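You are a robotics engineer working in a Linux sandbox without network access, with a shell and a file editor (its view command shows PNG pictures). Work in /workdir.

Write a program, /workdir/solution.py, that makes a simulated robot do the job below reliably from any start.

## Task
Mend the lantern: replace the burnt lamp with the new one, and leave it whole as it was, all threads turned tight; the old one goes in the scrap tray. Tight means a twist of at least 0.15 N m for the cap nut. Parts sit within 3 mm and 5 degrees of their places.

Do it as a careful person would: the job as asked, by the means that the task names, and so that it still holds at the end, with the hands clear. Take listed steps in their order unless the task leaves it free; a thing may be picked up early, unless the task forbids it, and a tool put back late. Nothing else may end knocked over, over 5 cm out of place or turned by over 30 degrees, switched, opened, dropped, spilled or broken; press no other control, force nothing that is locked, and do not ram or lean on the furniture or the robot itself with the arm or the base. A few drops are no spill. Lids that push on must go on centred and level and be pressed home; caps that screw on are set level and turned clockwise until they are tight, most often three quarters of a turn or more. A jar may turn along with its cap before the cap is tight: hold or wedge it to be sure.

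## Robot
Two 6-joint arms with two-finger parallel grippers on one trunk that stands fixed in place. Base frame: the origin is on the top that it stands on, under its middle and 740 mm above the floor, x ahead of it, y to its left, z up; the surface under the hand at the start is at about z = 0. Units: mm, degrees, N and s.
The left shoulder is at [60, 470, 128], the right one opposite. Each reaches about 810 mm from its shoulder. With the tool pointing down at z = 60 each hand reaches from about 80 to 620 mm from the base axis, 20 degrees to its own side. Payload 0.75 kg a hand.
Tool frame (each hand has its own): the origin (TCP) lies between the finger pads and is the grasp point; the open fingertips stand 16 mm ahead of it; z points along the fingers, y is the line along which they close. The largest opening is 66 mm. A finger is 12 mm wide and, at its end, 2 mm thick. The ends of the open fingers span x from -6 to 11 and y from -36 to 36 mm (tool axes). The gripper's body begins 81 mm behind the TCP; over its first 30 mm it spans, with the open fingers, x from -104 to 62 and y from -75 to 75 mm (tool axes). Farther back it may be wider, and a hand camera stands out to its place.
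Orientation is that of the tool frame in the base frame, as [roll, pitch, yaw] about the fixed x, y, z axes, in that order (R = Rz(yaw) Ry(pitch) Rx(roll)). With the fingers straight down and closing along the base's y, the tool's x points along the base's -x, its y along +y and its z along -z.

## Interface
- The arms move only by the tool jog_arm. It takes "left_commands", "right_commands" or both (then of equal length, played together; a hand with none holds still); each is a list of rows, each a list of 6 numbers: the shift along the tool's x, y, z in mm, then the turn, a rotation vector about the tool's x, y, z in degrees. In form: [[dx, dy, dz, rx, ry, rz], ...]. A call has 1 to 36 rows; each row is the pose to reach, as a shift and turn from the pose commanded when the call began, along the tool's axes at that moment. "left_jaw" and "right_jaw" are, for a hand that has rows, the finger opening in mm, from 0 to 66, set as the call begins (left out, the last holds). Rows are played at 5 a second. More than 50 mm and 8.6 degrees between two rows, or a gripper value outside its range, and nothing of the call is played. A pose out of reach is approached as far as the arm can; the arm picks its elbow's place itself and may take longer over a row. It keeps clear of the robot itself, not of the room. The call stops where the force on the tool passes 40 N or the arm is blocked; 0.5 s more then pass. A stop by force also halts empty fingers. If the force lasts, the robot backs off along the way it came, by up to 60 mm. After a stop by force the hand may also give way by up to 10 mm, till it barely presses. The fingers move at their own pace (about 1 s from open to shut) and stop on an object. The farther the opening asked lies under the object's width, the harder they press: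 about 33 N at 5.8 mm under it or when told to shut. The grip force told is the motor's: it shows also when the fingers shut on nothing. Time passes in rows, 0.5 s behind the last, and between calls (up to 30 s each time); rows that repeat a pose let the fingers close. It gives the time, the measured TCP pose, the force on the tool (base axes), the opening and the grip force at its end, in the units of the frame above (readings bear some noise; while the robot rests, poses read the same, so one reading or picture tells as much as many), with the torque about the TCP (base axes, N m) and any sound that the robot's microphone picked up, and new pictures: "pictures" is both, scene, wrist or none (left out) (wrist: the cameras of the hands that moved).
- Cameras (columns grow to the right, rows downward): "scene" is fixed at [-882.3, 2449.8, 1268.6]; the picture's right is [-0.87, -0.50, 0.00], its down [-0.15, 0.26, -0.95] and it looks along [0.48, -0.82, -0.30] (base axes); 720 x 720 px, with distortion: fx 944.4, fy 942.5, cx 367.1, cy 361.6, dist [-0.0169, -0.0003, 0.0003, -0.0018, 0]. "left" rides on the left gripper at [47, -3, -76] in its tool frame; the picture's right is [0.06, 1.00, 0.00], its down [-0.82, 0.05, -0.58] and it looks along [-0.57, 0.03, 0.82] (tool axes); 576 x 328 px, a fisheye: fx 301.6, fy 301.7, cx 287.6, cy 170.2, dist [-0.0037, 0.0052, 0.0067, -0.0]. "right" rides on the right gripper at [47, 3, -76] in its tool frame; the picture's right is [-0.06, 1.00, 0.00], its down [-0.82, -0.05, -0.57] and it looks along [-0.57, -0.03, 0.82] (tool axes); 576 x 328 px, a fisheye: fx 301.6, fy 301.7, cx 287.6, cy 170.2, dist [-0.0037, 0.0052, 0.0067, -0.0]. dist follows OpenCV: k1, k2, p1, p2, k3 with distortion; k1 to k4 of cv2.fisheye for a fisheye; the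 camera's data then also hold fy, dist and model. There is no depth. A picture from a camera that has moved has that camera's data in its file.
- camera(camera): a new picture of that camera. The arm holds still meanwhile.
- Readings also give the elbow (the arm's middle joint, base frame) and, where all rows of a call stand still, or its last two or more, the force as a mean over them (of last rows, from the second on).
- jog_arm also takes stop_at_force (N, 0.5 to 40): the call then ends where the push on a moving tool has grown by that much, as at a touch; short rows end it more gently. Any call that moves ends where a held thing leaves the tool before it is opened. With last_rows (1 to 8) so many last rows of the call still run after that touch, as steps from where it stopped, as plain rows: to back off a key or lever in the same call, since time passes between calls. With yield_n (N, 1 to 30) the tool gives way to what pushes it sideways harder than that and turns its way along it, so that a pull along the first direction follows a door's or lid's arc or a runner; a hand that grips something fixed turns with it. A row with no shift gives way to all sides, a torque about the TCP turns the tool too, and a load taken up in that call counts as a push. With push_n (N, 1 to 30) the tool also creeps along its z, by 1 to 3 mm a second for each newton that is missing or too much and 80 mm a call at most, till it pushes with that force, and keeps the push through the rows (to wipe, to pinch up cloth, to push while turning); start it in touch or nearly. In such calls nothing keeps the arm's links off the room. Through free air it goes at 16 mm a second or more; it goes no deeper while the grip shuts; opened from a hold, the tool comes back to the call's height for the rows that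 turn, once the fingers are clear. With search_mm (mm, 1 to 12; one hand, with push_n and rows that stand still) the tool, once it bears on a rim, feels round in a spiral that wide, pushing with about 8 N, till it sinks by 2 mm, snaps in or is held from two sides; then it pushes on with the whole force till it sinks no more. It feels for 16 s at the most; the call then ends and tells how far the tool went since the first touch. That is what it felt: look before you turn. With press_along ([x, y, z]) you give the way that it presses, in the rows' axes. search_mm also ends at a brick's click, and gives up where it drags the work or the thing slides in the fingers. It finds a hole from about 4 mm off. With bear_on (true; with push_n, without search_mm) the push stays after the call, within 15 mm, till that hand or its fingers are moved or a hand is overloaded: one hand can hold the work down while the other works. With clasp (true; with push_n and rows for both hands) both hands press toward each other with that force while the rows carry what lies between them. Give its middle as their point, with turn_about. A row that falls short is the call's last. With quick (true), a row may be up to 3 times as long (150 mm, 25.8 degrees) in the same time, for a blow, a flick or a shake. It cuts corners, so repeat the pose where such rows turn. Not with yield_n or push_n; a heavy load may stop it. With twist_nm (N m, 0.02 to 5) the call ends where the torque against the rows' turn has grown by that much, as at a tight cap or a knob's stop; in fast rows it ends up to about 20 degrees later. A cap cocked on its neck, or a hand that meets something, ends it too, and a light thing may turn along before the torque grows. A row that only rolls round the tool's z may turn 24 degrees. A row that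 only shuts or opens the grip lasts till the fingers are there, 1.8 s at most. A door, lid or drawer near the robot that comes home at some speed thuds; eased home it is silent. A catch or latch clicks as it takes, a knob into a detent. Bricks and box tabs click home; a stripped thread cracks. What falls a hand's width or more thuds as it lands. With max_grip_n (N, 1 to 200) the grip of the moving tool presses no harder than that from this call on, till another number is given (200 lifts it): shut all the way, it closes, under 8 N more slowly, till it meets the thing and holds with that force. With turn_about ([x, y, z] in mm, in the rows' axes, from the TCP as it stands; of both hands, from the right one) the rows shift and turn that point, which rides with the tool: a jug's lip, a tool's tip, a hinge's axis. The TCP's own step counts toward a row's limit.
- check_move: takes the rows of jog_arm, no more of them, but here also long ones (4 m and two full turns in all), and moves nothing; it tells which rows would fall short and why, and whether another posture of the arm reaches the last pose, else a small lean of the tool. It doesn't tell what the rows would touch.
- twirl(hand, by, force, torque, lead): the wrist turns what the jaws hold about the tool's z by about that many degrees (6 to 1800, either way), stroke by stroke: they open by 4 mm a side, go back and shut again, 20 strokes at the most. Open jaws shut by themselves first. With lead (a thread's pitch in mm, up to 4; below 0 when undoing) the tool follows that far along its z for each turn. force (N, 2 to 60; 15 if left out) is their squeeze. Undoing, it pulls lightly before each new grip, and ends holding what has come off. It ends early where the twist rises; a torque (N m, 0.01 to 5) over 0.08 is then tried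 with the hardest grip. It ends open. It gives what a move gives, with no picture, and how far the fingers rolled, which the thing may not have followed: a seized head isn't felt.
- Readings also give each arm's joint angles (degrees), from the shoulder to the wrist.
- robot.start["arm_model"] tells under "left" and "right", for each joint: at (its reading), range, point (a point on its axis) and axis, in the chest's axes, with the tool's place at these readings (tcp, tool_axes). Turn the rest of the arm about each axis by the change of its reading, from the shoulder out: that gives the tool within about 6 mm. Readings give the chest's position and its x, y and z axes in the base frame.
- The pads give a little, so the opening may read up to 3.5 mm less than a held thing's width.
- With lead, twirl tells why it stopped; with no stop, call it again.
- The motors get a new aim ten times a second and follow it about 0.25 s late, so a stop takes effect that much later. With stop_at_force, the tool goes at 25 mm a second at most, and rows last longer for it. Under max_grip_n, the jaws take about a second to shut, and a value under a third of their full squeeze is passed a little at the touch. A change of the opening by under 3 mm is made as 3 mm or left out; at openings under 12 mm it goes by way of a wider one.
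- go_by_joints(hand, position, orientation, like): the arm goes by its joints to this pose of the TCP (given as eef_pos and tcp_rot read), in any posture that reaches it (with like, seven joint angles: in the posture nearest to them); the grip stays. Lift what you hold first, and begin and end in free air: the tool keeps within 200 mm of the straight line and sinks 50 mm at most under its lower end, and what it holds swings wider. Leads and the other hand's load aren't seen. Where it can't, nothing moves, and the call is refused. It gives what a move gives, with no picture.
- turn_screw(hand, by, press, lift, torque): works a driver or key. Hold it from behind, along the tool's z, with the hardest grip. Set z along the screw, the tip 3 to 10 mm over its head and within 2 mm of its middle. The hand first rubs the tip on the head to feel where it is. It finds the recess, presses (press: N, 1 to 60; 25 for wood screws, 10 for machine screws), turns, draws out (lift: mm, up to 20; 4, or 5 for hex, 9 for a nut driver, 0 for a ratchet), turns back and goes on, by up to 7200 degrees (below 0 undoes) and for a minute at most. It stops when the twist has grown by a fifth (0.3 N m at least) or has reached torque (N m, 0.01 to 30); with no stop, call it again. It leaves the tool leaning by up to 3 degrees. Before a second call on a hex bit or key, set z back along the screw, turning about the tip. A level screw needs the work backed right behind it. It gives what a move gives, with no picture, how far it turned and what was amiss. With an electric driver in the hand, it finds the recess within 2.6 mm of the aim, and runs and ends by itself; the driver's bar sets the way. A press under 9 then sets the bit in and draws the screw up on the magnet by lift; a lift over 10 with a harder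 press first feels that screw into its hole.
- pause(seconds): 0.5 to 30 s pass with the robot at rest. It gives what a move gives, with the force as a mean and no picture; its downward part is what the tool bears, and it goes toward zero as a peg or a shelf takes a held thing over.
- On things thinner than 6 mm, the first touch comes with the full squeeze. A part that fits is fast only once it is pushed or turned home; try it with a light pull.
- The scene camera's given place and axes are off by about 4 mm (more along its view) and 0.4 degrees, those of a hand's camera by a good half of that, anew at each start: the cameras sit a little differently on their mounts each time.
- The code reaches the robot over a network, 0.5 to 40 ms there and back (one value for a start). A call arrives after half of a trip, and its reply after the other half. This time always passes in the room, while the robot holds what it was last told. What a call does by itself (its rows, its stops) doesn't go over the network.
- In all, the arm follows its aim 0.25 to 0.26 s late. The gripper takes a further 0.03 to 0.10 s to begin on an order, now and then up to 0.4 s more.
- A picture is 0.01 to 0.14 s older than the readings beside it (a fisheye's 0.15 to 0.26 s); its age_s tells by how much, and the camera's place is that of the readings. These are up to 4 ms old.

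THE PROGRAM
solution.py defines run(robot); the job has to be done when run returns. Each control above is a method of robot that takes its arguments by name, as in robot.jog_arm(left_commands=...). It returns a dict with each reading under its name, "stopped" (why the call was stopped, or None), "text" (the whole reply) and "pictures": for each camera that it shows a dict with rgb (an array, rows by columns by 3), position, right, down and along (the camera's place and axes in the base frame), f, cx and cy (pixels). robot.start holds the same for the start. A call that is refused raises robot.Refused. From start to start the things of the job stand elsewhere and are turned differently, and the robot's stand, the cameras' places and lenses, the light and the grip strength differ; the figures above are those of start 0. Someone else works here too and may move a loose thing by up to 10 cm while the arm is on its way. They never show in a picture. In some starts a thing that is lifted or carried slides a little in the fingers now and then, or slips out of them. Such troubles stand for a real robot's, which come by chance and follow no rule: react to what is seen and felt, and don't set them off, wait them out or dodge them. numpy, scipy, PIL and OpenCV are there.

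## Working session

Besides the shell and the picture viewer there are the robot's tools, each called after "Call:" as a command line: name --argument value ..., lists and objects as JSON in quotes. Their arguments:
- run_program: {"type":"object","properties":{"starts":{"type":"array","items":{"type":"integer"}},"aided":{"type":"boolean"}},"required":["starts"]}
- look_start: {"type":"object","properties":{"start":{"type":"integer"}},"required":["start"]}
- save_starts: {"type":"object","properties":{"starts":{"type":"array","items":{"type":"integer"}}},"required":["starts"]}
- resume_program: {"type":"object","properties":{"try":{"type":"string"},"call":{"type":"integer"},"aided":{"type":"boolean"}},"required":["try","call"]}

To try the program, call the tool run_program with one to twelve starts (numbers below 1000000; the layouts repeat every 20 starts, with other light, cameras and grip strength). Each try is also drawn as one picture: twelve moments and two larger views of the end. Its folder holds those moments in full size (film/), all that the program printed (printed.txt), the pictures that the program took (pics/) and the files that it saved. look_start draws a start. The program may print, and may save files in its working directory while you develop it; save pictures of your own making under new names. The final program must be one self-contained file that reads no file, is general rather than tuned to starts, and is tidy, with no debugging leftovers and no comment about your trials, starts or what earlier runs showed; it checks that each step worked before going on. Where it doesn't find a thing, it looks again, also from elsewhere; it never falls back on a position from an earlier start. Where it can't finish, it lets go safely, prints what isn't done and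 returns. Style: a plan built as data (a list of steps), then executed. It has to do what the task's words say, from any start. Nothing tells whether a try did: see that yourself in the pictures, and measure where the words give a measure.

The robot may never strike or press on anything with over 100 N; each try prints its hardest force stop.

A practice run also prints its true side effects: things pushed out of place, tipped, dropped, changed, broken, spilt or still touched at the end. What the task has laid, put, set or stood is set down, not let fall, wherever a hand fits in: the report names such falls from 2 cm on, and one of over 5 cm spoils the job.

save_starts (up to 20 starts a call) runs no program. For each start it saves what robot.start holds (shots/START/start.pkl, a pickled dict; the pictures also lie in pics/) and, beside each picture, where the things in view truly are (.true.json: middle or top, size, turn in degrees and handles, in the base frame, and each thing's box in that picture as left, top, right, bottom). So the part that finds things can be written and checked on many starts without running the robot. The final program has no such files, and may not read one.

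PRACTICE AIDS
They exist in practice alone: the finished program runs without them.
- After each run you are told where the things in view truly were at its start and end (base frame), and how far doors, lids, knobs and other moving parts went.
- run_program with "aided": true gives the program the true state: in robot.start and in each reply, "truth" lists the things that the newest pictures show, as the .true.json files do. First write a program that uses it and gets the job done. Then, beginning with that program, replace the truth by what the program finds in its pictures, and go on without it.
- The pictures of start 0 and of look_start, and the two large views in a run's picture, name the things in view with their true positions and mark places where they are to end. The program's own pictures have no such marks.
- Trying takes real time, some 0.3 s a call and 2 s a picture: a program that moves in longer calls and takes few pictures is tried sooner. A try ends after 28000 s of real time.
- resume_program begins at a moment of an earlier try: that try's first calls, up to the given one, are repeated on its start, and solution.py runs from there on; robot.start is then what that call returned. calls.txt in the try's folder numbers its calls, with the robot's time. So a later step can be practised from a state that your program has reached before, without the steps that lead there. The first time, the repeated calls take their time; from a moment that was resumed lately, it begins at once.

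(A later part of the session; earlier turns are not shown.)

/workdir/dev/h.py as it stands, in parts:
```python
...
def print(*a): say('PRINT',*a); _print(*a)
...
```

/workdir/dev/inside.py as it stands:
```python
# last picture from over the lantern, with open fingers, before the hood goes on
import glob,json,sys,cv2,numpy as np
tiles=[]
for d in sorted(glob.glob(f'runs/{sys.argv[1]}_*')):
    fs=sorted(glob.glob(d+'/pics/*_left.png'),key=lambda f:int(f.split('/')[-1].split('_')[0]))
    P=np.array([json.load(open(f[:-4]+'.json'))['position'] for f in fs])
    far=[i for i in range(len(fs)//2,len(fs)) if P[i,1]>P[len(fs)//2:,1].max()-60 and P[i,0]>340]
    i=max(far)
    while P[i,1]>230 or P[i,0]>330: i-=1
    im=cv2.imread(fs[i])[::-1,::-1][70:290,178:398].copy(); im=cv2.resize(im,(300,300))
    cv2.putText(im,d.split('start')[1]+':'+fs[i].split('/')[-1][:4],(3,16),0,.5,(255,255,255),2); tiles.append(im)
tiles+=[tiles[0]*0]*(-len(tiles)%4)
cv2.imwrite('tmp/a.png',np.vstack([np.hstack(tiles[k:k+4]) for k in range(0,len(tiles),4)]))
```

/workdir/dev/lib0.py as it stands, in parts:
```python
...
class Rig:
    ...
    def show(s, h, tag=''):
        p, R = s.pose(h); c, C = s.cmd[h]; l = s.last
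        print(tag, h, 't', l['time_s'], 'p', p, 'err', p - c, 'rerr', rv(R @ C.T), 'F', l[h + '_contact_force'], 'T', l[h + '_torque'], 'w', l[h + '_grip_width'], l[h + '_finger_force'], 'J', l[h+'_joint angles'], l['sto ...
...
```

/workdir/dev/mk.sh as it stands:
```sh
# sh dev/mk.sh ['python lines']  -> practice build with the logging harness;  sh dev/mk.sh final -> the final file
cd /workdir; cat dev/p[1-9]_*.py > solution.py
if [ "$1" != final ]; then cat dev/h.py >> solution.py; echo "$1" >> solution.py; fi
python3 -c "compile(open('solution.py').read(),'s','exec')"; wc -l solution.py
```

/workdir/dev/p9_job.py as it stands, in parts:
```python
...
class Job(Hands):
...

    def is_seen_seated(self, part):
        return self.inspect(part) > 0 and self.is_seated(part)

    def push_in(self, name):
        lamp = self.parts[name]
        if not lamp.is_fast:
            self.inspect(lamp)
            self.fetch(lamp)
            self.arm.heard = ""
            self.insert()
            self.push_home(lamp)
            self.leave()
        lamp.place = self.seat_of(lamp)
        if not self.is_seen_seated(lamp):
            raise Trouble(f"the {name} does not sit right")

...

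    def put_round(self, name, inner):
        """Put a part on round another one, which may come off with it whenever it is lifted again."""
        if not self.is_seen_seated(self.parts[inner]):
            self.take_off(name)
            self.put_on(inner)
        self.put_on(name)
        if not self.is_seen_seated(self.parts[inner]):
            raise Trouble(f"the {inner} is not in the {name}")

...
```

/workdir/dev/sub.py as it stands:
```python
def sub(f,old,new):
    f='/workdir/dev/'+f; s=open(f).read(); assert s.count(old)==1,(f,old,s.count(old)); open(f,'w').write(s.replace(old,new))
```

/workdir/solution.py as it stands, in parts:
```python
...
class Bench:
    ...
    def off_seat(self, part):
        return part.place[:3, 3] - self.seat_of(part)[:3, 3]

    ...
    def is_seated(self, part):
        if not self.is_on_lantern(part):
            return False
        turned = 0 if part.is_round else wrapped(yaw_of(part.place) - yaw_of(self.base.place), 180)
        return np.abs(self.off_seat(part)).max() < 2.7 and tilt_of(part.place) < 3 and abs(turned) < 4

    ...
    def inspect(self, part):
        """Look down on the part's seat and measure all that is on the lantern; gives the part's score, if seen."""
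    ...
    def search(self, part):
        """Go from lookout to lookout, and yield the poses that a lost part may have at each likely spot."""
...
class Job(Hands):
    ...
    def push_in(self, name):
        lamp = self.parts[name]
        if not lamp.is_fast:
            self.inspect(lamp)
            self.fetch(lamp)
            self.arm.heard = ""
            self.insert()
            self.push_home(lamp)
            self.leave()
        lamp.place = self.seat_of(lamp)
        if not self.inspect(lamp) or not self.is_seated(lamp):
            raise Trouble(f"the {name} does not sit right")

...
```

```bash
cd /workdir && cat > /tmp/ed.py <<'EOF'
exec(open('/workdir/dev/sub.py').read())
sub('p9_job.py', """    def is_seen_seated(self, part):
        return self.inspect(part) > 0 and self.is_seated(part)

""", "")
sub('p9_job.py', "        if not self.is_seen_seated(lamp):\n", "        if not self.inspect(lamp) or not self.is_seated(lamp):\n")
sub('p9_job.py', '''    def put_round(self, name, inner):
        """Put a part on round another one, which may come off with it whenever it is lifted again."""
        if not self.is_seen_seated(self.parts[inner]):
''', '''    def is_down(self, part):
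        """The check for a part of which no more than the rim may show."""
        return self.inspect(part) > 0 and self.off_seat(part)[2] < 3

    def put_round(self, name, inner):
        """Put a part on round another one, which may come off with it whenever it is lifted again."""
        if not self.is_down(self.parts[inner]):
''')
sub('p9_job.py', "        if not self.is_seen_seated(self.parts[inner]):\n", "        if not self.is_down(self.parts[inner]):\n")
EOF
python3 /tmp/ed.py && timeout 500 python3 dev/dry.py 2>&1 | grep -c "is mended"; sh dev/mk.sh final; awk 'length>120' solution.py; python3 -m pyflakes solution.py 2>&1 | head; python3 - <<'EOF'
import ast,re
s=open('/workdir/solution.py').read(); t=ast.parse(s)
names=[n.name for n in ast.walk(t) if isinstance(n,(ast.FunctionDef,ast.ClassDef))]+[x.id for n in t.body if isinstance(n,ast.Assign) for tg in n.targets for x in ast.walk(tg) if isinstance(x,ast.Name)]
print('unused',[n for n in names if len(re.findall(r'\b'+n+r'\b',s))<2])
print([l for l in s.split('\n') if re.search(r'open\(|pickle|truth|trial|debug|TODO',l)])
EOF
mkdir -p dev/bak039 && cp dev/p[1-9]_*.py solution.py dev/bak039/ && md5sum solution.py && diff dev/bak031/solution.py solution.py
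```

```text
4
1837 solution.py
python3.13: No module named pyflakes
unused []
[]
3c7cb7241cefee6a97c2c4e796938682  solution.py
667c667
<         """Line up over this pose, then pass it by the shoulder alone, so that the tool does not stray sideways."""
---
>         """Line up over this pose, then pass it by the shoulder alone, so as not to stray; gives the depth reached."""
673c673
<         return self.tool[2, 3] < entry[2, 3] - 2.5
---
>         return entry[2, 3] - self.tool[2, 3]
1055c1055,1056
< SLIDES = [pose(), pose(turn=(0, 8, 0)), pose(turn=(0, -8, 0)), pose((0, 0, 4))]  # of a part between the pads
---
> SLIDES = [*(pose(turn=(0, angle, 0)) for angle in (0, 8, -8)),  # of a part between the pads
>           *(upright(z=depth) for depth in (4, -6, 11))]
1233c1234
<         """Take a picture of the part from above, from a side where little hides it."""
---
>         """Take a picture of the part from above, from a side where little hides it, if the hand has room there."""
1245c1246,1248
<         self.cross(self.choose(options, 66), jaw=66)
---
>         lookout = self.best_of(options, 66)
>         if lookout is not None:
>             self.cross(lookout, jaw=66)
1319c1322,1325
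<         lookouts = [(length(part.last_seen - spot) + 110 * rank, pointing(*spot, 25, heading) @ pose((90, 0, -205)))
---
>         ring = self.parts["upper ring"]
>         if part.shapes is TUBE and length(part.last_seen) < 40 and ring.place is not None:
>             yield [upright(*ring.place[:2, 3], MAT)]
>         lookouts = [(length(part.last_seen - spot) + 110 * rank, spot, heading)
1322,1323c1328,1329
<         for _, lookout in sorted(lookouts, key=lambda option: option[0]):
<             lookout = self.arm.within_reach(lookout)
---
>         for _, spot, heading in sorted(lookouts, key=lambda option: option[0]):
>             lookout = self.arm.within_reach(pointing(*spot, 25, heading) @ pose((90, 0, -205)))
1329c1335
<                 if all(length(middle - other) > 20 for other in tried):
---
>                 if length(middle[:2] - spot) < 250 and all(length(middle - other) > 20 for other in tried):
1364a1371
> OVER_TUBE = np.array([0.6, -0.1])  # the ring's aim, however the tube leans: the rods leave the ring little play
1422c1429
<         above = raised(self.arm.tool, 30)
---
>         above = raised(self.arm.tool, np.clip(190 - self.arm.tool[2, 3], 0, 30))
1524c1531
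<             aside = np.clip(self.off_seat(self.parts[name])[:2], -1.5, 1.5)
---
>             aside = OVER_TUBE if name == "tube" else np.clip(self.off_seat(self.parts[name])[:2], -1.5, 1.5)
1528c1535,1537
<                 if arm.dip_through(entry, self.grip[:3, 3]):
---
>                 depth = arm.dip_through(entry, self.grip[:3, 3])
>                 caught = gap > 12 and arm.upward_force > 4  # on one side, so that it tips in the fingers
>                 if depth > (5 if caught else 2.5):
1535c1544
<         if arm.tool[2, 3] > rest[2, 3] + 5.5:
---
>         if arm.tool[2, 3] > rest[2, 3] + max(5.5, gap / 2):
1729a1739,1751
>     def is_down(self, part):
>         """The check for a part of which no more than the rim may show."""
>         return self.inspect(part) > 0 and self.off_seat(part)[2] < 3
> 
>     def put_round(self, name, inner):
>         """Put a part on round another one, which may come off with it whenever it is lifted again."""
>         if not self.is_down(self.parts[inner]):
>             self.take_off(name)
>             self.put_on(inner)
>         self.put_on(name)
>         if not self.is_down(self.parts[inner]):
>             raise Trouble(f"the {inner} is not in the {name}")
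> 
1785c1807
<     ("put the upper ring back", Job.put_on, "upper ring"),
---
>     ("put the upper ring back", Job.put_round, "upper ring", "tube"),
```

Call:
run_program --starts '[200,201,203,205,207,209,210,213,214,215,216,218]'

```text
start 200: the program ran to its end; ended at 1224 s after 857 calls; force stops 0; side effects: none; picture: runs/039_start200/film.png
truly, at the start (base frame, mm): louvre ring middle [290.0, 110.0, 65.0], turned -90.0 degrees; louvre ring middle [290.0, 110.0, 93.0], turned -90.0 degrees; lantern hood middle [290.0, 110.0, 126.0], turned -90.0 degrees; new lamp middle [235.0, -15.0, 51.0], turned -90.0 degrees; cap nut middle [290.0, 158.0, 126.0], turned -90.0 degrees; cap nut middle [290.0, 62.0, 126.0], turned -90.0 degrees; scrap tray top [148.0, -47.0, 13.0], turned 82.0 degrees; lantern base middle [290.0, 110.0, 70.0], turned -90.0 degrees; scrap tray middle [146.0, -47.0, 23.0], turned 82.0 degrees; lantern repair board middle [350.0, 110.0, 13.0], turned -90.0 degrees; lantern leaflet middle [624.0, 51.0, 133.0], turned -89.0 degrees
truly, at the end (base frame, mm): louvre ring middle [290.0, 111.0, 65.0], turned -90.0 degrees; louvre ring middle [290.0, 110.0, 93.0], turned -90.0 degrees; lantern hood middle [288.0, 111.0, 126.0], turned -90.0 degrees; cap nut middle [289.0, 63.0, 126.0], turned -147.0 degrees; burnt lamp middle [103.0, -61.0, 18.0], turned -10.0 degrees; scrap tray top [146.0, -47.0, 13.0], turned 83.0 degrees; lantern base middle [289.0, 111.0, 70.0], turned -90.0 degrees; lantern repair board middle [350.0, 110.0, 13.0], turned -90.0 degrees; scrap tray middle [145.0, -47.0, 22.0], turned 83.0 degrees
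The lantern is mended.

start 201: the program ran to its end; ended at 1133 s after 789 calls; force stops 0; side effects: none; picture: runs/039_start201/film.png
truly, at the start (base frame, mm): louvre ring middle [290.0, 110.0, 65.0], turned -90.0 degrees; louvre ring middle [290.0, 110.0, 93.0], turned -90.0 degrees; lantern hood middle [290.0, 110.0, 126.0], turned -90.0 degrees; new lamp middle [235.0, -15.0, 51.0], turned -90.0 degrees; cap nut middle [290.0, 158.0, 126.0], turned -90.0 degrees; cap nut middle [290.0, 62.0, 126.0], turned -90.0 degrees; scrap tray top [221.0, -114.0, 18.0], turned 80.0 degrees; lantern base middle [290.0, 110.0, 70.0], turned -90.0 degrees; scrap tray middle [221.0, -114.0, 28.0], turned 80.0 degrees; lantern repair board middle [350.0, 110.0, 13.0], turned -90.0 degrees; lantern leaflet middle [620.0, 110.0, 133.0], turned -90.0 degrees
truly, at the end (base frame, mm): louvre ring middle [289.0, 111.0, 65.0], turned -90.0 degrees; louvre ring middle [289.0, 111.0, 93.0], turned -90.0 degrees; lantern hood middle [289.0, 112.0, 126.0], turned -90.0 degrees; cap nut middle [289.0, 159.0, 126.0], turned -170.0 degrees; cap nut middle [289.0, 63.0, 126.0], turned -86.0 degrees; burnt lamp middle [222.0, -124.0, 30.0], turned -165.0 degrees; scrap tray top [221.0, -114.0, 18.0], turned 80.0 degrees; lantern base middle [289.0, 111.0, 70.0], turned -90.0 degrees; lantern repair board middle [350.0, 110.0, 13.0], turned -90.0 degrees; scrap tray middle [221.0, -114.0, 28.0], turned 80.0 degrees
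The lantern is mended.

start 203: the program ran to its end; ended at 1150 s after 786 calls; force stops 0; side effects: none; picture: runs/039_start203/film.png
truly, at the start (base frame, mm): louvre ring middle [290.0, 60.0, 65.0], turned -90.0 degrees; louvre ring middle [290.0, 60.0, 93.0], turned -90.0 degrees; lantern hood middle [290.0, 60.0, 126.0], turned -90.0 degrees; new lamp middle [235.0, -65.0, 51.0], turned -90.0 degrees; cap nut middle [290.0, 108.0, 126.0], turned -90.0 degrees; cap nut middle [290.0, 12.0, 126.0], turned -90.0 degrees; scrap tray top [265.0, -200.0, 18.0], turned -90.0 degrees; lantern base middle [290.0, 60.0, 70.0], turned -90.0 degrees; scrap tray middle [265.0, -200.0, 28.0], turned -90.0 degrees; lantern repair board middle [350.0, 60.0, 13.0], turned -90.0 degrees; lantern leaflet middle [620.0, 60.0, 133.0], turned -90.0 degrees
truly, at the end (base frame, mm): louvre ring middle [289.0, 61.0, 65.0], turned -90.0 degrees; louvre ring middle [290.0, 61.0, 93.0], turned -90.0 degrees; lantern hood middle [290.0, 62.0, 126.0], turned -90.0 degrees; cap nut middle [289.0, 109.0, 126.0], turned 172.0 degrees; cap nut middle [289.0, 13.0, 126.0], turned -156.0 degrees; burnt lamp middle [268.0, -209.0, 30.0], turned -150.0 degrees; scrap tray top [265.0, -200.0, 18.0], turned -90.0 degrees; lantern base middle [289.0, 61.0, 70.0], turned -90.0 degrees; scrap tray middle [265.0, -200.0, 28.0], turned -90.0 degrees; lantern repair board middle [350.0, 60.0, 13.0], turned -90.0 degrees; lantern leaflet middle [620.0, 60.0, 133.0], turned -90.0 degrees
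The lantern is mended.

start 205: the program ran to its end; ended at 1289 s after 890 calls; force stops 0; side effects: none; picture: runs/039_start205/film.png
truly, at the start (base frame, mm): louvre ring middle [290.0, 60.0, 65.0], turned -90.0 degrees; louvre ring middle [290.0, 60.0, 93.0], turned -90.0 degrees; lantern hood middle [290.0, 60.0, 126.0], turned -90.0 degrees; new lamp middle [235.0, -65.0, 51.0], turned -90.0 degrees; cap nut middle [290.0, 108.0, 126.0], turned -90.0 degrees; cap nut middle [290.0, 12.0, 126.0], turned -90.0 degrees; scrap tray top [265.0, -200.0, 18.0], turned -90.0 degrees; lantern base middle [290.0, 60.0, 70.0], turned -90.0 degrees; scrap tray middle [265.0, -200.0, 28.0], turned -90.0 degrees; lantern repair board middle [350.0, 60.0, 13.0], turned -90.0 degrees; lantern leaflet middle [620.0, 60.0, 133.0], turned -90.0 degrees
truly, at the end (base frame, mm): louvre ring middle [289.0, 61.0, 65.0], turned -90.0 degrees; louvre ring middle [290.0, 61.0, 93.0], turned -90.0 degrees; lantern hood middle [290.0, 61.0, 126.0], turned -91.0 degrees; cap nut middle [290.0, 109.0, 126.0], turned -65.0 degrees; cap nut middle [289.0, 13.0, 126.0], turned -162.0 degrees; burnt lamp middle [271.0, -209.0, 30.0], turned -150.0 degrees; scrap tray top [265.0, -200.0, 18.0], turned -90.0 degrees; lantern base middle [289.0, 61.0, 70.0], turned -90.0 degrees; scrap tray middle [265.0, -200.0, 28.0], turned -90.0 degrees; lantern repair board middle [350.0, 60.0, 13.0], turned -90.0 degrees; lantern leaflet middle [620.0, 60.0, 133.0], turned -90.0 degrees
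The lantern is mended.

start 207: the program ran to its end; ended at 1216 s after 842 calls; force stops 0; side effects: none; picture: runs/039_start207/film.png
truly, at the start (base frame, mm): louvre ring middle [290.0, 60.0, 65.0], turned -90.0 degrees; louvre ring middle [290.0, 60.0, 93.0], turned -90.0 degrees; lantern hood middle [290.0, 60.0, 126.0], turned -90.0 degrees; new lamp middle [235.0, -65.0, 51.0], turned -90.0 degrees; cap nut middle [290.0, 108.0, 126.0], turned -90.0 degrees; cap nut middle [290.0, 12.0, 126.0], turned -90.0 degrees; scrap tray top [265.0, -200.0, 18.0], turned -90.0 degrees; lantern base middle [290.0, 60.0, 70.0], turned -90.0 degrees; lantern repair board middle [350.0, 60.0, 13.0], turned -90.0 degrees; scrap tray middle [265.0, -200.0, 28.0], turned -90.0 degrees; lantern leaflet middle [620.0, 60.0, 133.0], turned -90.0 degrees
truly, at the end (base frame, mm): louvre ring middle [289.0, 61.0, 65.0], turned -90.0 degrees; louvre ring middle [290.0, 60.0, 93.0], turned -90.0 degrees; lantern hood middle [289.0, 62.0, 126.0], turned -91.0 degrees; cap nut middle [289.0, 109.0, 126.0], turned -153.0 degrees; cap nut middle [289.0, 13.0, 126.0], turned -48.0 degrees; burnt lamp middle [270.0, -210.0, 30.0], turned -150.0 degrees; scrap tray top [265.0, -200.0, 18.0], turned -90.0 degrees; lantern base middle [289.0, 61.0, 70.0], turned -90.0 degrees; scrap tray middle [265.0, -200.0, 28.0], turned -90.0 degrees; lantern repair board middle [350.0, 60.0, 13.0], turned -90.0 degrees; lantern leaflet middle [620.0, 60.0, 133.0], turned -90.0 degrees
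The lantern is mended.

start 209: the program ran to its end; ended at 1138 s after 791 calls; force stops 0; side effects: none; picture: runs/039_start209/film.png
truly, at the start (base frame, mm): louvre ring middle [290.0, 110.0, 65.0], turned -90.0 degrees; louvre ring middle [290.0, 110.0, 93.0], turned -90.0 degrees; lantern hood middle [290.0, 110.0, 126.0], turned -90.0 degrees; new lamp middle [235.0, -15.0, 51.0], turned -90.0 degrees; cap nut middle [290.0, 158.0, 126.0], turned -90.0 degrees; cap nut middle [290.0, 62.0, 126.0], turned -90.0 degrees; scrap tray top [265.0, -150.0, 18.0], turned -90.0 degrees; scrap tray middle [265.0, -150.0, 28.0], turned -90.0 degrees; lantern base middle [290.0, 110.0, 70.0], turned -90.0 degrees; lantern repair board middle [350.0, 110.0, 13.0], turned -90.0 degrees; lantern leaflet middle [620.0, 110.0, 133.0], turned -90.0 degrees
truly, at the end (base frame, mm): louvre ring middle [289.0, 111.0, 65.0], turned -90.0 degrees; louvre ring middle [290.0, 111.0, 93.0], turned -90.0 degrees; lantern hood middle [289.0, 111.0, 126.0], turned -91.0 degrees; cap nut middle [289.0, 159.0, 126.0], turned -52.0 degrees; cap nut middle [289.0, 63.0, 126.0], turned -49.0 degrees; burnt lamp middle [270.0, -156.0, 30.0], turned -151.0 degrees; scrap tray top [265.0, -150.0, 18.0], turned -90.0 degrees; lantern base middle [289.0, 111.0, 70.0], turned -90.0 degrees; scrap tray middle [265.0, -150.0, 28.0], turned -90.0 degrees; lantern repair board middle [350.0, 110.0, 13.0], turned -90.0 degrees
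put the tube back: the tube has been moved
put the hood back: the left arm stopped: stopped in row 6 (left hand): the held thing left the tool; the commanded pose is now the measured one
The lantern is mended.

start 210: the program ran to its end; ended at 1123 s after 766 calls; force stops 0; side effects: none; picture: runs/039_start210/film.png
truly, at the start (base frame, mm): louvre ring middle [290.0, 110.0, 65.0], turned -90.0 degrees; louvre ring middle [290.0, 110.0, 93.0], turned -90.0 degrees; lantern hood middle [290.0, 110.0, 126.0], turned -90.0 degrees; new lamp middle [235.0, -15.0, 51.0], turned -90.0 degrees; cap nut middle [290.0, 158.0, 126.0], turned -90.0 degrees; cap nut middle [290.0, 62.0, 126.0], turned -90.0 degrees; scrap tray top [265.0, -150.0, 18.0], turned -90.0 degrees; lantern base middle [290.0, 110.0, 70.0], turned -90.0 degrees; scrap tray middle [265.0, -150.0, 28.0], turned -90.0 degrees; lantern repair board middle [350.0, 110.0, 13.0], turned -90.0 degrees; lantern leaflet middle [620.0, 110.0, 133.0], turned -90.0 degrees
truly, at the end (base frame, mm): louvre ring middle [289.0, 111.0, 65.0], turned -90.0 degrees; louvre ring middle [290.0, 110.0, 93.0], turned -90.0 degrees; lantern hood middle [289.0, 110.0, 126.0], turned -90.0 degrees; cap nut middle [289.0, 159.0, 126.0], turned -165.0 degrees; cap nut middle [289.0, 63.0, 126.0], turned -136.0 degrees; burnt lamp middle [264.0, -161.0, 30.0], turned -150.0 degrees; scrap tray top [265.0, -150.0, 18.0], turned -90.0 degrees; lantern base middle [289.0, 111.0, 70.0], turned -90.0 degrees; scrap tray middle [265.0, -150.0, 28.0], turned -90.0 degrees; lantern repair board middle [350.0, 110.0, 13.0], turned -90.0 degrees
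The lantern is mended.

start 213: the program ran to its end; ended at 1162 s after 793 calls; force stops 0; side effects: none; picture: runs/039_start213/film.png
truly, at the start (base frame, mm): louvre ring middle [290.0, 110.0, 65.0], turned -90.0 degrees; louvre ring middle [290.0, 110.0, 93.0], turned -90.0 degrees; lantern hood middle [290.0, 110.0, 126.0], turned -90.0 degrees; new lamp middle [235.0, -15.0, 51.0], turned -90.0 degrees; cap nut middle [290.0, 158.0, 126.0], turned -90.0 degrees; cap nut middle [290.0, 62.0, 126.0], turned -90.0 degrees; scrap tray top [265.0, -150.0, 18.0], turned -90.0 degrees; lantern base middle [290.0, 110.0, 70.0], turned -90.0 degrees; scrap tray middle [265.0, -150.0, 28.0], turned -90.0 degrees; lantern repair board middle [350.0, 110.0, 13.0], turned -90.0 degrees; lantern leaflet middle [620.0, 110.0, 133.0], turned -90.0 degrees
truly, at the end (base frame, mm): louvre ring middle [290.0, 111.0, 65.0], turned -90.0 degrees; louvre ring middle [290.0, 111.0, 93.0], turned -90.0 degrees; lantern hood middle [290.0, 112.0, 126.0], turned -91.0 degrees; cap nut middle [290.0, 159.0, 126.0], turned -54.0 degrees; cap nut middle [290.0, 63.0, 126.0], turned -48.0 degrees; burnt lamp middle [276.0, -159.0, 30.0], turned -152.0 degrees; scrap tray top [265.0, -150.0, 18.0], turned -90.0 degrees; lantern base middle [290.0, 111.0, 70.0], turned -90.0 degrees; scrap tray middle [265.0, -150.0, 28.0], turned -90.0 degrees; lantern repair board middle [350.0, 110.0, 13.0], turned -90.0 degrees
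put the upper ring back: the upper ring has been moved
The lantern is mended.

start 214: the program ran to its end; ended at 1095 s after 752 calls; force stops 0; side effects: none; picture: runs/039_start214/film.png
truly, at the start (base frame, mm): louvre ring middle [290.0, 110.0, 65.0], turned -90.0 degrees; louvre ring middle [290.0, 110.0, 93.0], turned -90.0 degrees; lantern hood middle [290.0, 110.0, 126.0], turned -90.0 degrees; new lamp middle [235.0, -15.0, 51.0], turned -90.0 degrees; cap nut middle [290.0, 158.0, 126.0], turned -90.0 degrees; cap nut middle [290.0, 62.0, 126.0], turned -90.0 degrees; scrap tray top [265.0, -150.0, 18.0], turned -90.0 degrees; lantern base middle [290.0, 110.0, 70.0], turned -90.0 degrees; scrap tray middle [265.0, -150.0, 28.0], turned -90.0 degrees; lantern repair board middle [350.0, 110.0, 13.0], turned -90.0 degrees; lantern leaflet middle [620.0, 110.0, 133.0], turned -90.0 degrees
truly, at the end (base frame, mm): louvre ring middle [289.0, 111.0, 65.0], turned -89.0 degrees; louvre ring middle [290.0, 111.0, 93.0], turned -90.0 degrees; lantern hood middle [289.0, 111.0, 126.0], turned -90.0 degrees; cap nut middle [289.0, 158.0, 126.0], turned -138.0 degrees; cap nut middle [289.0, 62.0, 126.0], turned -51.0 degrees; burnt lamp middle [266.0, -160.0, 30.0], turned -150.0 degrees; scrap tray top [265.0, -150.0, 18.0], turned -90.0 degrees; lantern base middle [289.0, 110.0, 70.0], turned -90.0 degrees; scrap tray middle [265.0, -150.0, 28.0], turned -90.0 degrees; lantern repair board middle [350.0, 110.0, 13.0], turned -90.0 degrees
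The lantern is mended.

start 215: the program ran to its end; ended at 1139 s after 784 calls; force stops 0; side effects: none; picture: runs/039_start215/film.png
truly, at the start (base frame, mm): louvre ring middle [290.0, 110.0, 65.0], turned -90.0 degrees; louvre ring middle [290.0, 110.0, 93.0], turned -90.0 degrees; lantern hood middle [290.0, 110.0, 126.0], turned -90.0 degrees; new lamp middle [235.0, -15.0, 51.0], turned -90.0 degrees; cap nut middle [290.0, 158.0, 126.0], turned -90.0 degrees; cap nut middle [290.0, 62.0, 126.0], turned -90.0 degrees; scrap tray top [265.0, -150.0, 18.0], turned -90.0 degrees; scrap tray middle [265.0, -150.0, 28.0], turned -90.0 degrees; lantern base middle [290.0, 110.0, 70.0], turned -90.0 degrees; lantern repair board middle [350.0, 110.0, 13.0], turned -90.0 degrees; lantern leaflet middle [620.0, 110.0, 133.0], turned -90.0 degrees
truly, at the end (base frame, mm): louvre ring middle [289.0, 111.0, 65.0], turned -90.0 degrees; louvre ring middle [290.0, 111.0, 93.0], turned -90.0 degrees; lantern hood middle [289.0, 111.0, 126.0], turned -91.0 degrees; cap nut middle [289.0, 159.0, 126.0], turned -51.0 degrees; cap nut middle [289.0, 63.0, 126.0], turned -60.0 degrees; burnt lamp middle [271.0, -155.0, 30.0], turned -152.0 degrees; scrap tray top [265.0, -150.0, 18.0], turned -90.0 degrees; lantern base middle [289.0, 111.0, 70.0], turned -90.0 degrees; scrap tray middle [265.0, -150.0, 28.0], turned -90.0 degrees; lantern repair board middle [350.0, 110.0, 13.0], turned -90.0 degrees; lantern leaflet middle [620.0, 110.0, 133.0], turned -90.0 degrees
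The lantern is mended.

start 216: the program ran to its end; ended at 1128 s after 789 calls; force stops 0; side effects: none; picture: runs/039_start216/film.png
truly, at the start (base frame, mm): louvre ring middle [290.0, 110.0, 65.0], turned -90.0 degrees; louvre ring middle [290.0, 110.0, 93.0], turned -90.0 degrees; lantern hood middle [290.0, 110.0, 126.0], turned -90.0 degrees; new lamp middle [235.0, -15.0, 51.0], turned -90.0 degrees; cap nut middle [290.0, 158.0, 126.0], turned -90.0 degrees; cap nut middle [290.0, 62.0, 126.0], turned -90.0 degrees; scrap tray top [265.0, -150.0, 18.0], turned -90.0 degrees; lantern base middle [290.0, 110.0, 70.0], turned -90.0 degrees; scrap tray middle [265.0, -150.0, 28.0], turned -90.0 degrees; lantern repair board middle [350.0, 110.0, 13.0], turned -90.0 degrees; lantern leaflet middle [620.0, 110.0, 133.0], turned -90.0 degrees
truly, at the end (base frame, mm): louvre ring middle [289.0, 111.0, 65.0], turned -90.0 degrees; louvre ring middle [289.0, 111.0, 93.0], turned -90.0 degrees; lantern hood middle [288.0, 110.0, 126.0], turned -90.0 degrees; cap nut middle [289.0, 158.0, 126.0], turned -75.0 degrees; cap nut middle [289.0, 62.0, 126.0], turned -155.0 degrees; burnt lamp middle [272.0, -158.0, 30.0], turned -149.0 degrees; scrap tray top [265.0, -150.0, 18.0], turned -90.0 degrees; lantern base middle [289.0, 111.0, 70.0], turned -90.0 degrees; scrap tray middle [265.0, -150.0, 28.0], turned -90.0 degrees; lantern repair board middle [350.0, 110.0, 13.0], turned -90.0 degrees
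put the tube back: the tube has been moved
The lantern is mended.

start 218: the program ran to its end; ended at 1158 s after 801 calls; force stops 0; side effects: none; picture: runs/039_start218/film.png
truly, at the start (base frame, mm): louvre ring middle [290.0, 110.0, 65.0], turned -90.0 degrees; louvre ring middle [290.0, 110.0, 93.0], turned -90.0 degrees; lantern hood middle [290.0, 110.0, 126.0], turned -90.0 degrees; new lamp middle [235.0, -15.0, 51.0], turned -90.0 degrees; cap nut middle [290.0, 158.0, 126.0], turned -90.0 degrees; cap nut middle [290.0, 62.0, 126.0], turned -90.0 degrees; scrap tray top [265.0, -150.0, 18.0], turned -90.0 degrees; scrap tray middle [265.0, -150.0, 28.0], turned -90.0 degrees; lantern base middle [290.0, 110.0, 70.0], turned -90.0 degrees; lantern repair board middle [350.0, 110.0, 13.0], turned -90.0 degrees; lantern leaflet middle [620.0, 110.0, 133.0], turned -90.0 degrees
truly, at the end (base frame, mm): louvre ring middle [289.0, 110.0, 65.0], turned -90.0 degrees; louvre ring middle [290.0, 110.0, 93.0], turned -90.0 degrees; lantern hood middle [289.0, 111.0, 126.0], turned -90.0 degrees; cap nut middle [289.0, 158.0, 126.0], turned -145.0 degrees; cap nut middle [289.0, 62.0, 126.0], turned -138.0 degrees; burnt lamp middle [268.0, -157.0, 30.0], turned -149.0 degrees; scrap tray top [265.0, -150.0, 18.0], turned -90.0 degrees; lantern base middle [289.0, 110.0, 70.0], turned -90.0 degrees; scrap tray middle [265.0, -150.0, 28.0], turned -90.0 degrees; lantern repair board middle [350.0, 110.0, 13.0], turned -90.0 degrees; lantern leaflet middle [620.0, 110.0, 133.0], turned -90.0 degrees
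put the hood back: the hood has been moved
The lantern is mended.
```

```bash
cd /workdir; md5sum solution.py; python3 dev/inside.py 039; python3 - <<'EOF'
import glob,cv2,numpy as np
T=[]
for s in (200,209):
    fs=sorted(glob.glob(f'runs/039_start{s}/pics/*_left.png'),key=lambda f:int(f.split('/')[-1].split('_')[0]))
    pick=fs[-3:] if s==200 else []
    T+=[cv2.imread(f)[::-1,::-1] for f in pick]
f=sorted(glob.glob('runs/039_start200/film/*.png'))[-1]; x=cv2.imread(f); T.append(cv2.resize(x[100:264,190:478],(576,328),interpolation=cv2.INTER_CUBIC))
cv2.imwrite('tmp/b.png',np.vstack([np.hstack(T[:2]),np.hstack(T[2:])]))
EOF
```

```text
3c7cb7241cefee6a97c2c4e796938682  solution.py
```

View /workdir/tmp/a.png

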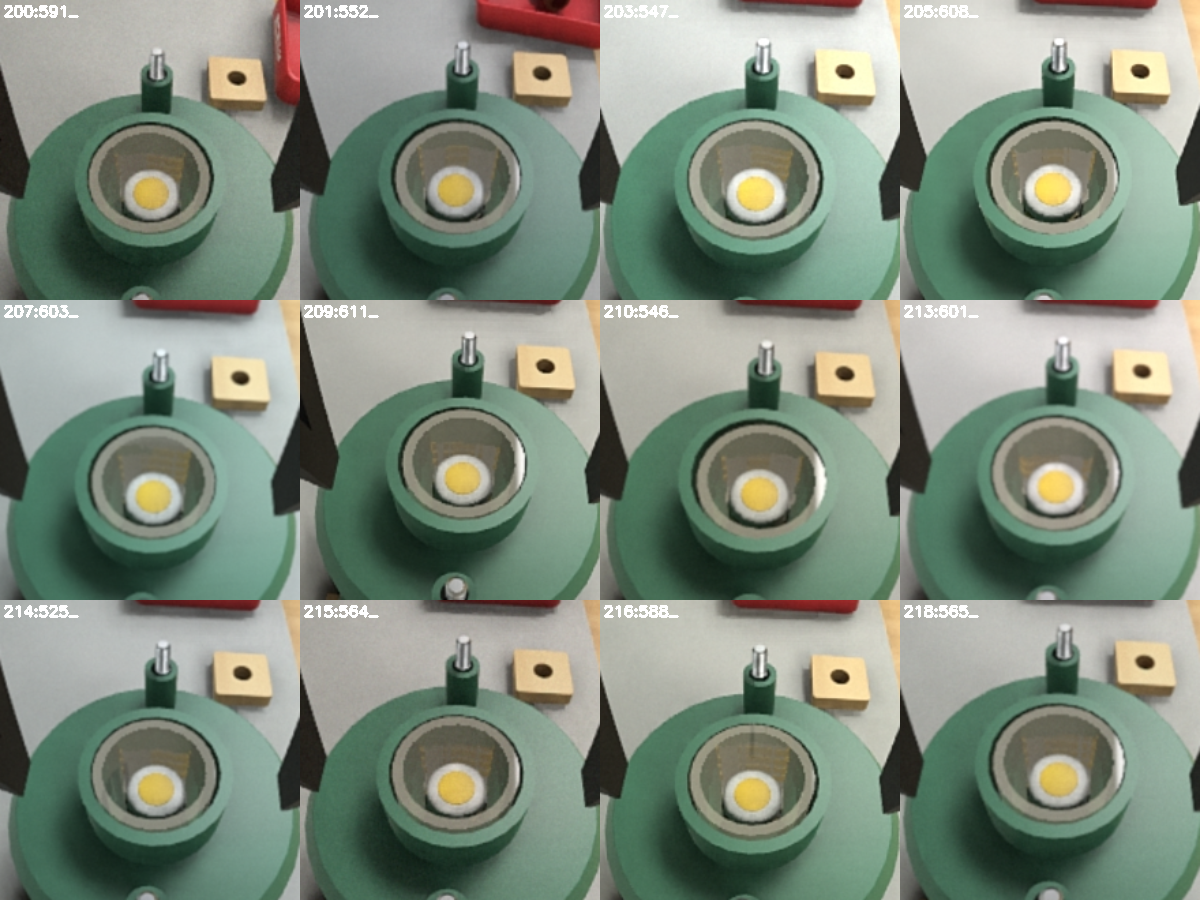

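View /workdir/tmp/b.png

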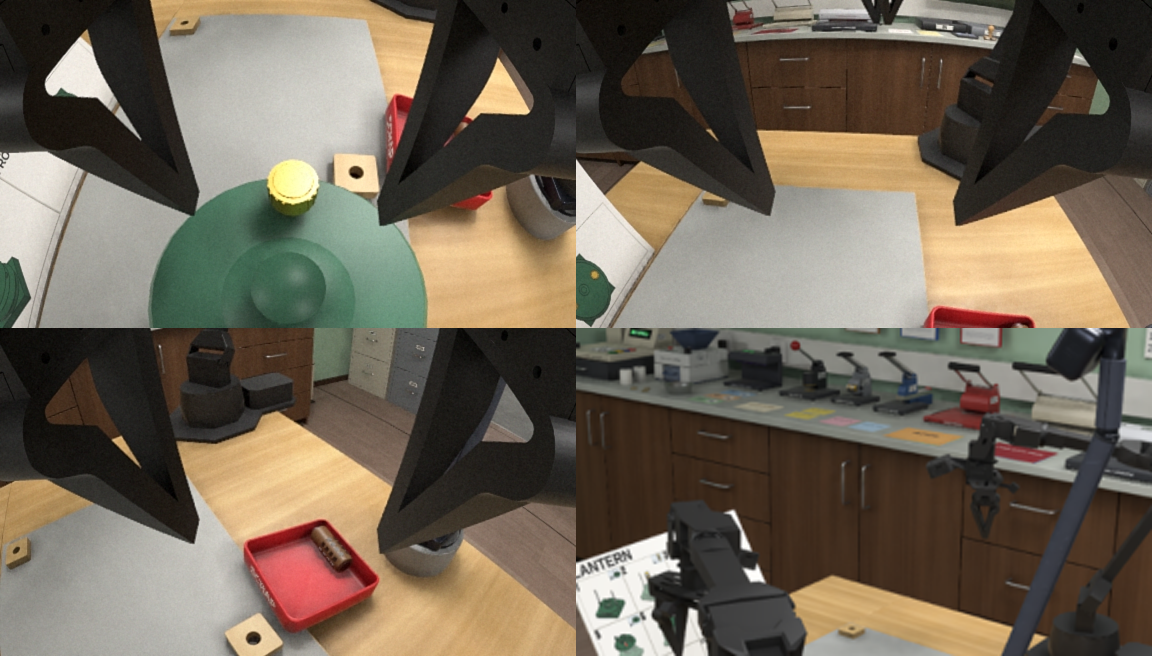

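```bash
cd /workdir && python3 - <<'EOF'
import glob,cv2,numpy as np
fs=sorted(glob.glob('runs/039_start200/pics/*_left.png'),key=lambda f:int(f.split('/')[-1].split('_')[0]))[-11:-5]
T=[]
for f in fs:
    im=cv2.resize(cv2.imread(f)[::-1,::-1],None,fx=.75,fy=.75,interpolation=cv2.INTER_AREA); cv2.putText(im,f.split('/')[-1][:3],(3,16),0,.5,(0,255,255),2); T.append(im)
cv2.imwrite('tmp/b.png',np.vstack([np.hstack(T[:3]),np.hstack(T[3:])]))
EOF
cmp solution.py dev/bak039/solution.py && echo same
```

```text
same
```

View /workdir/tmp/b.png

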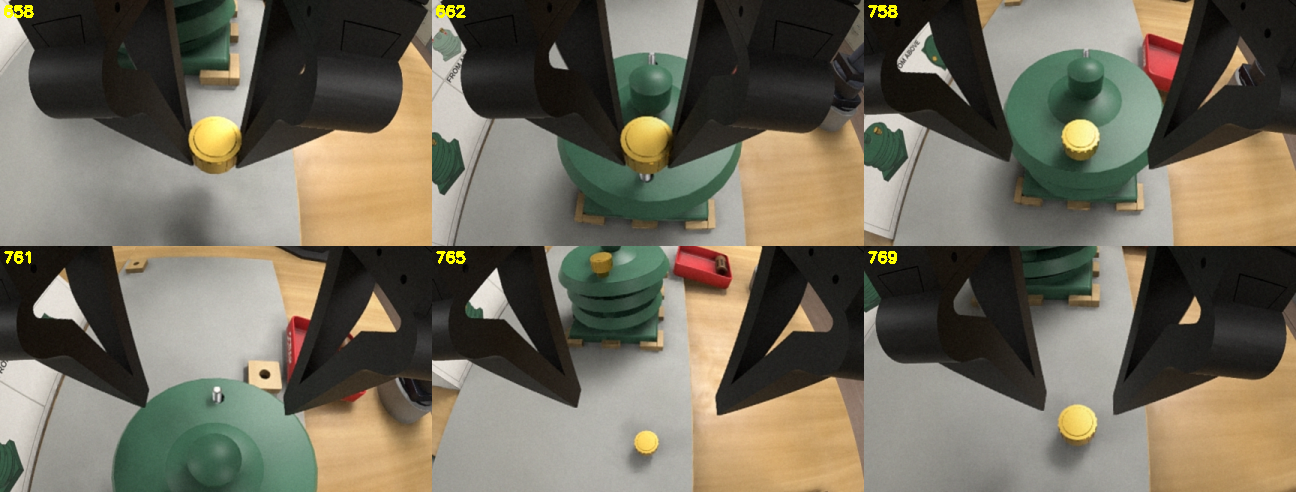

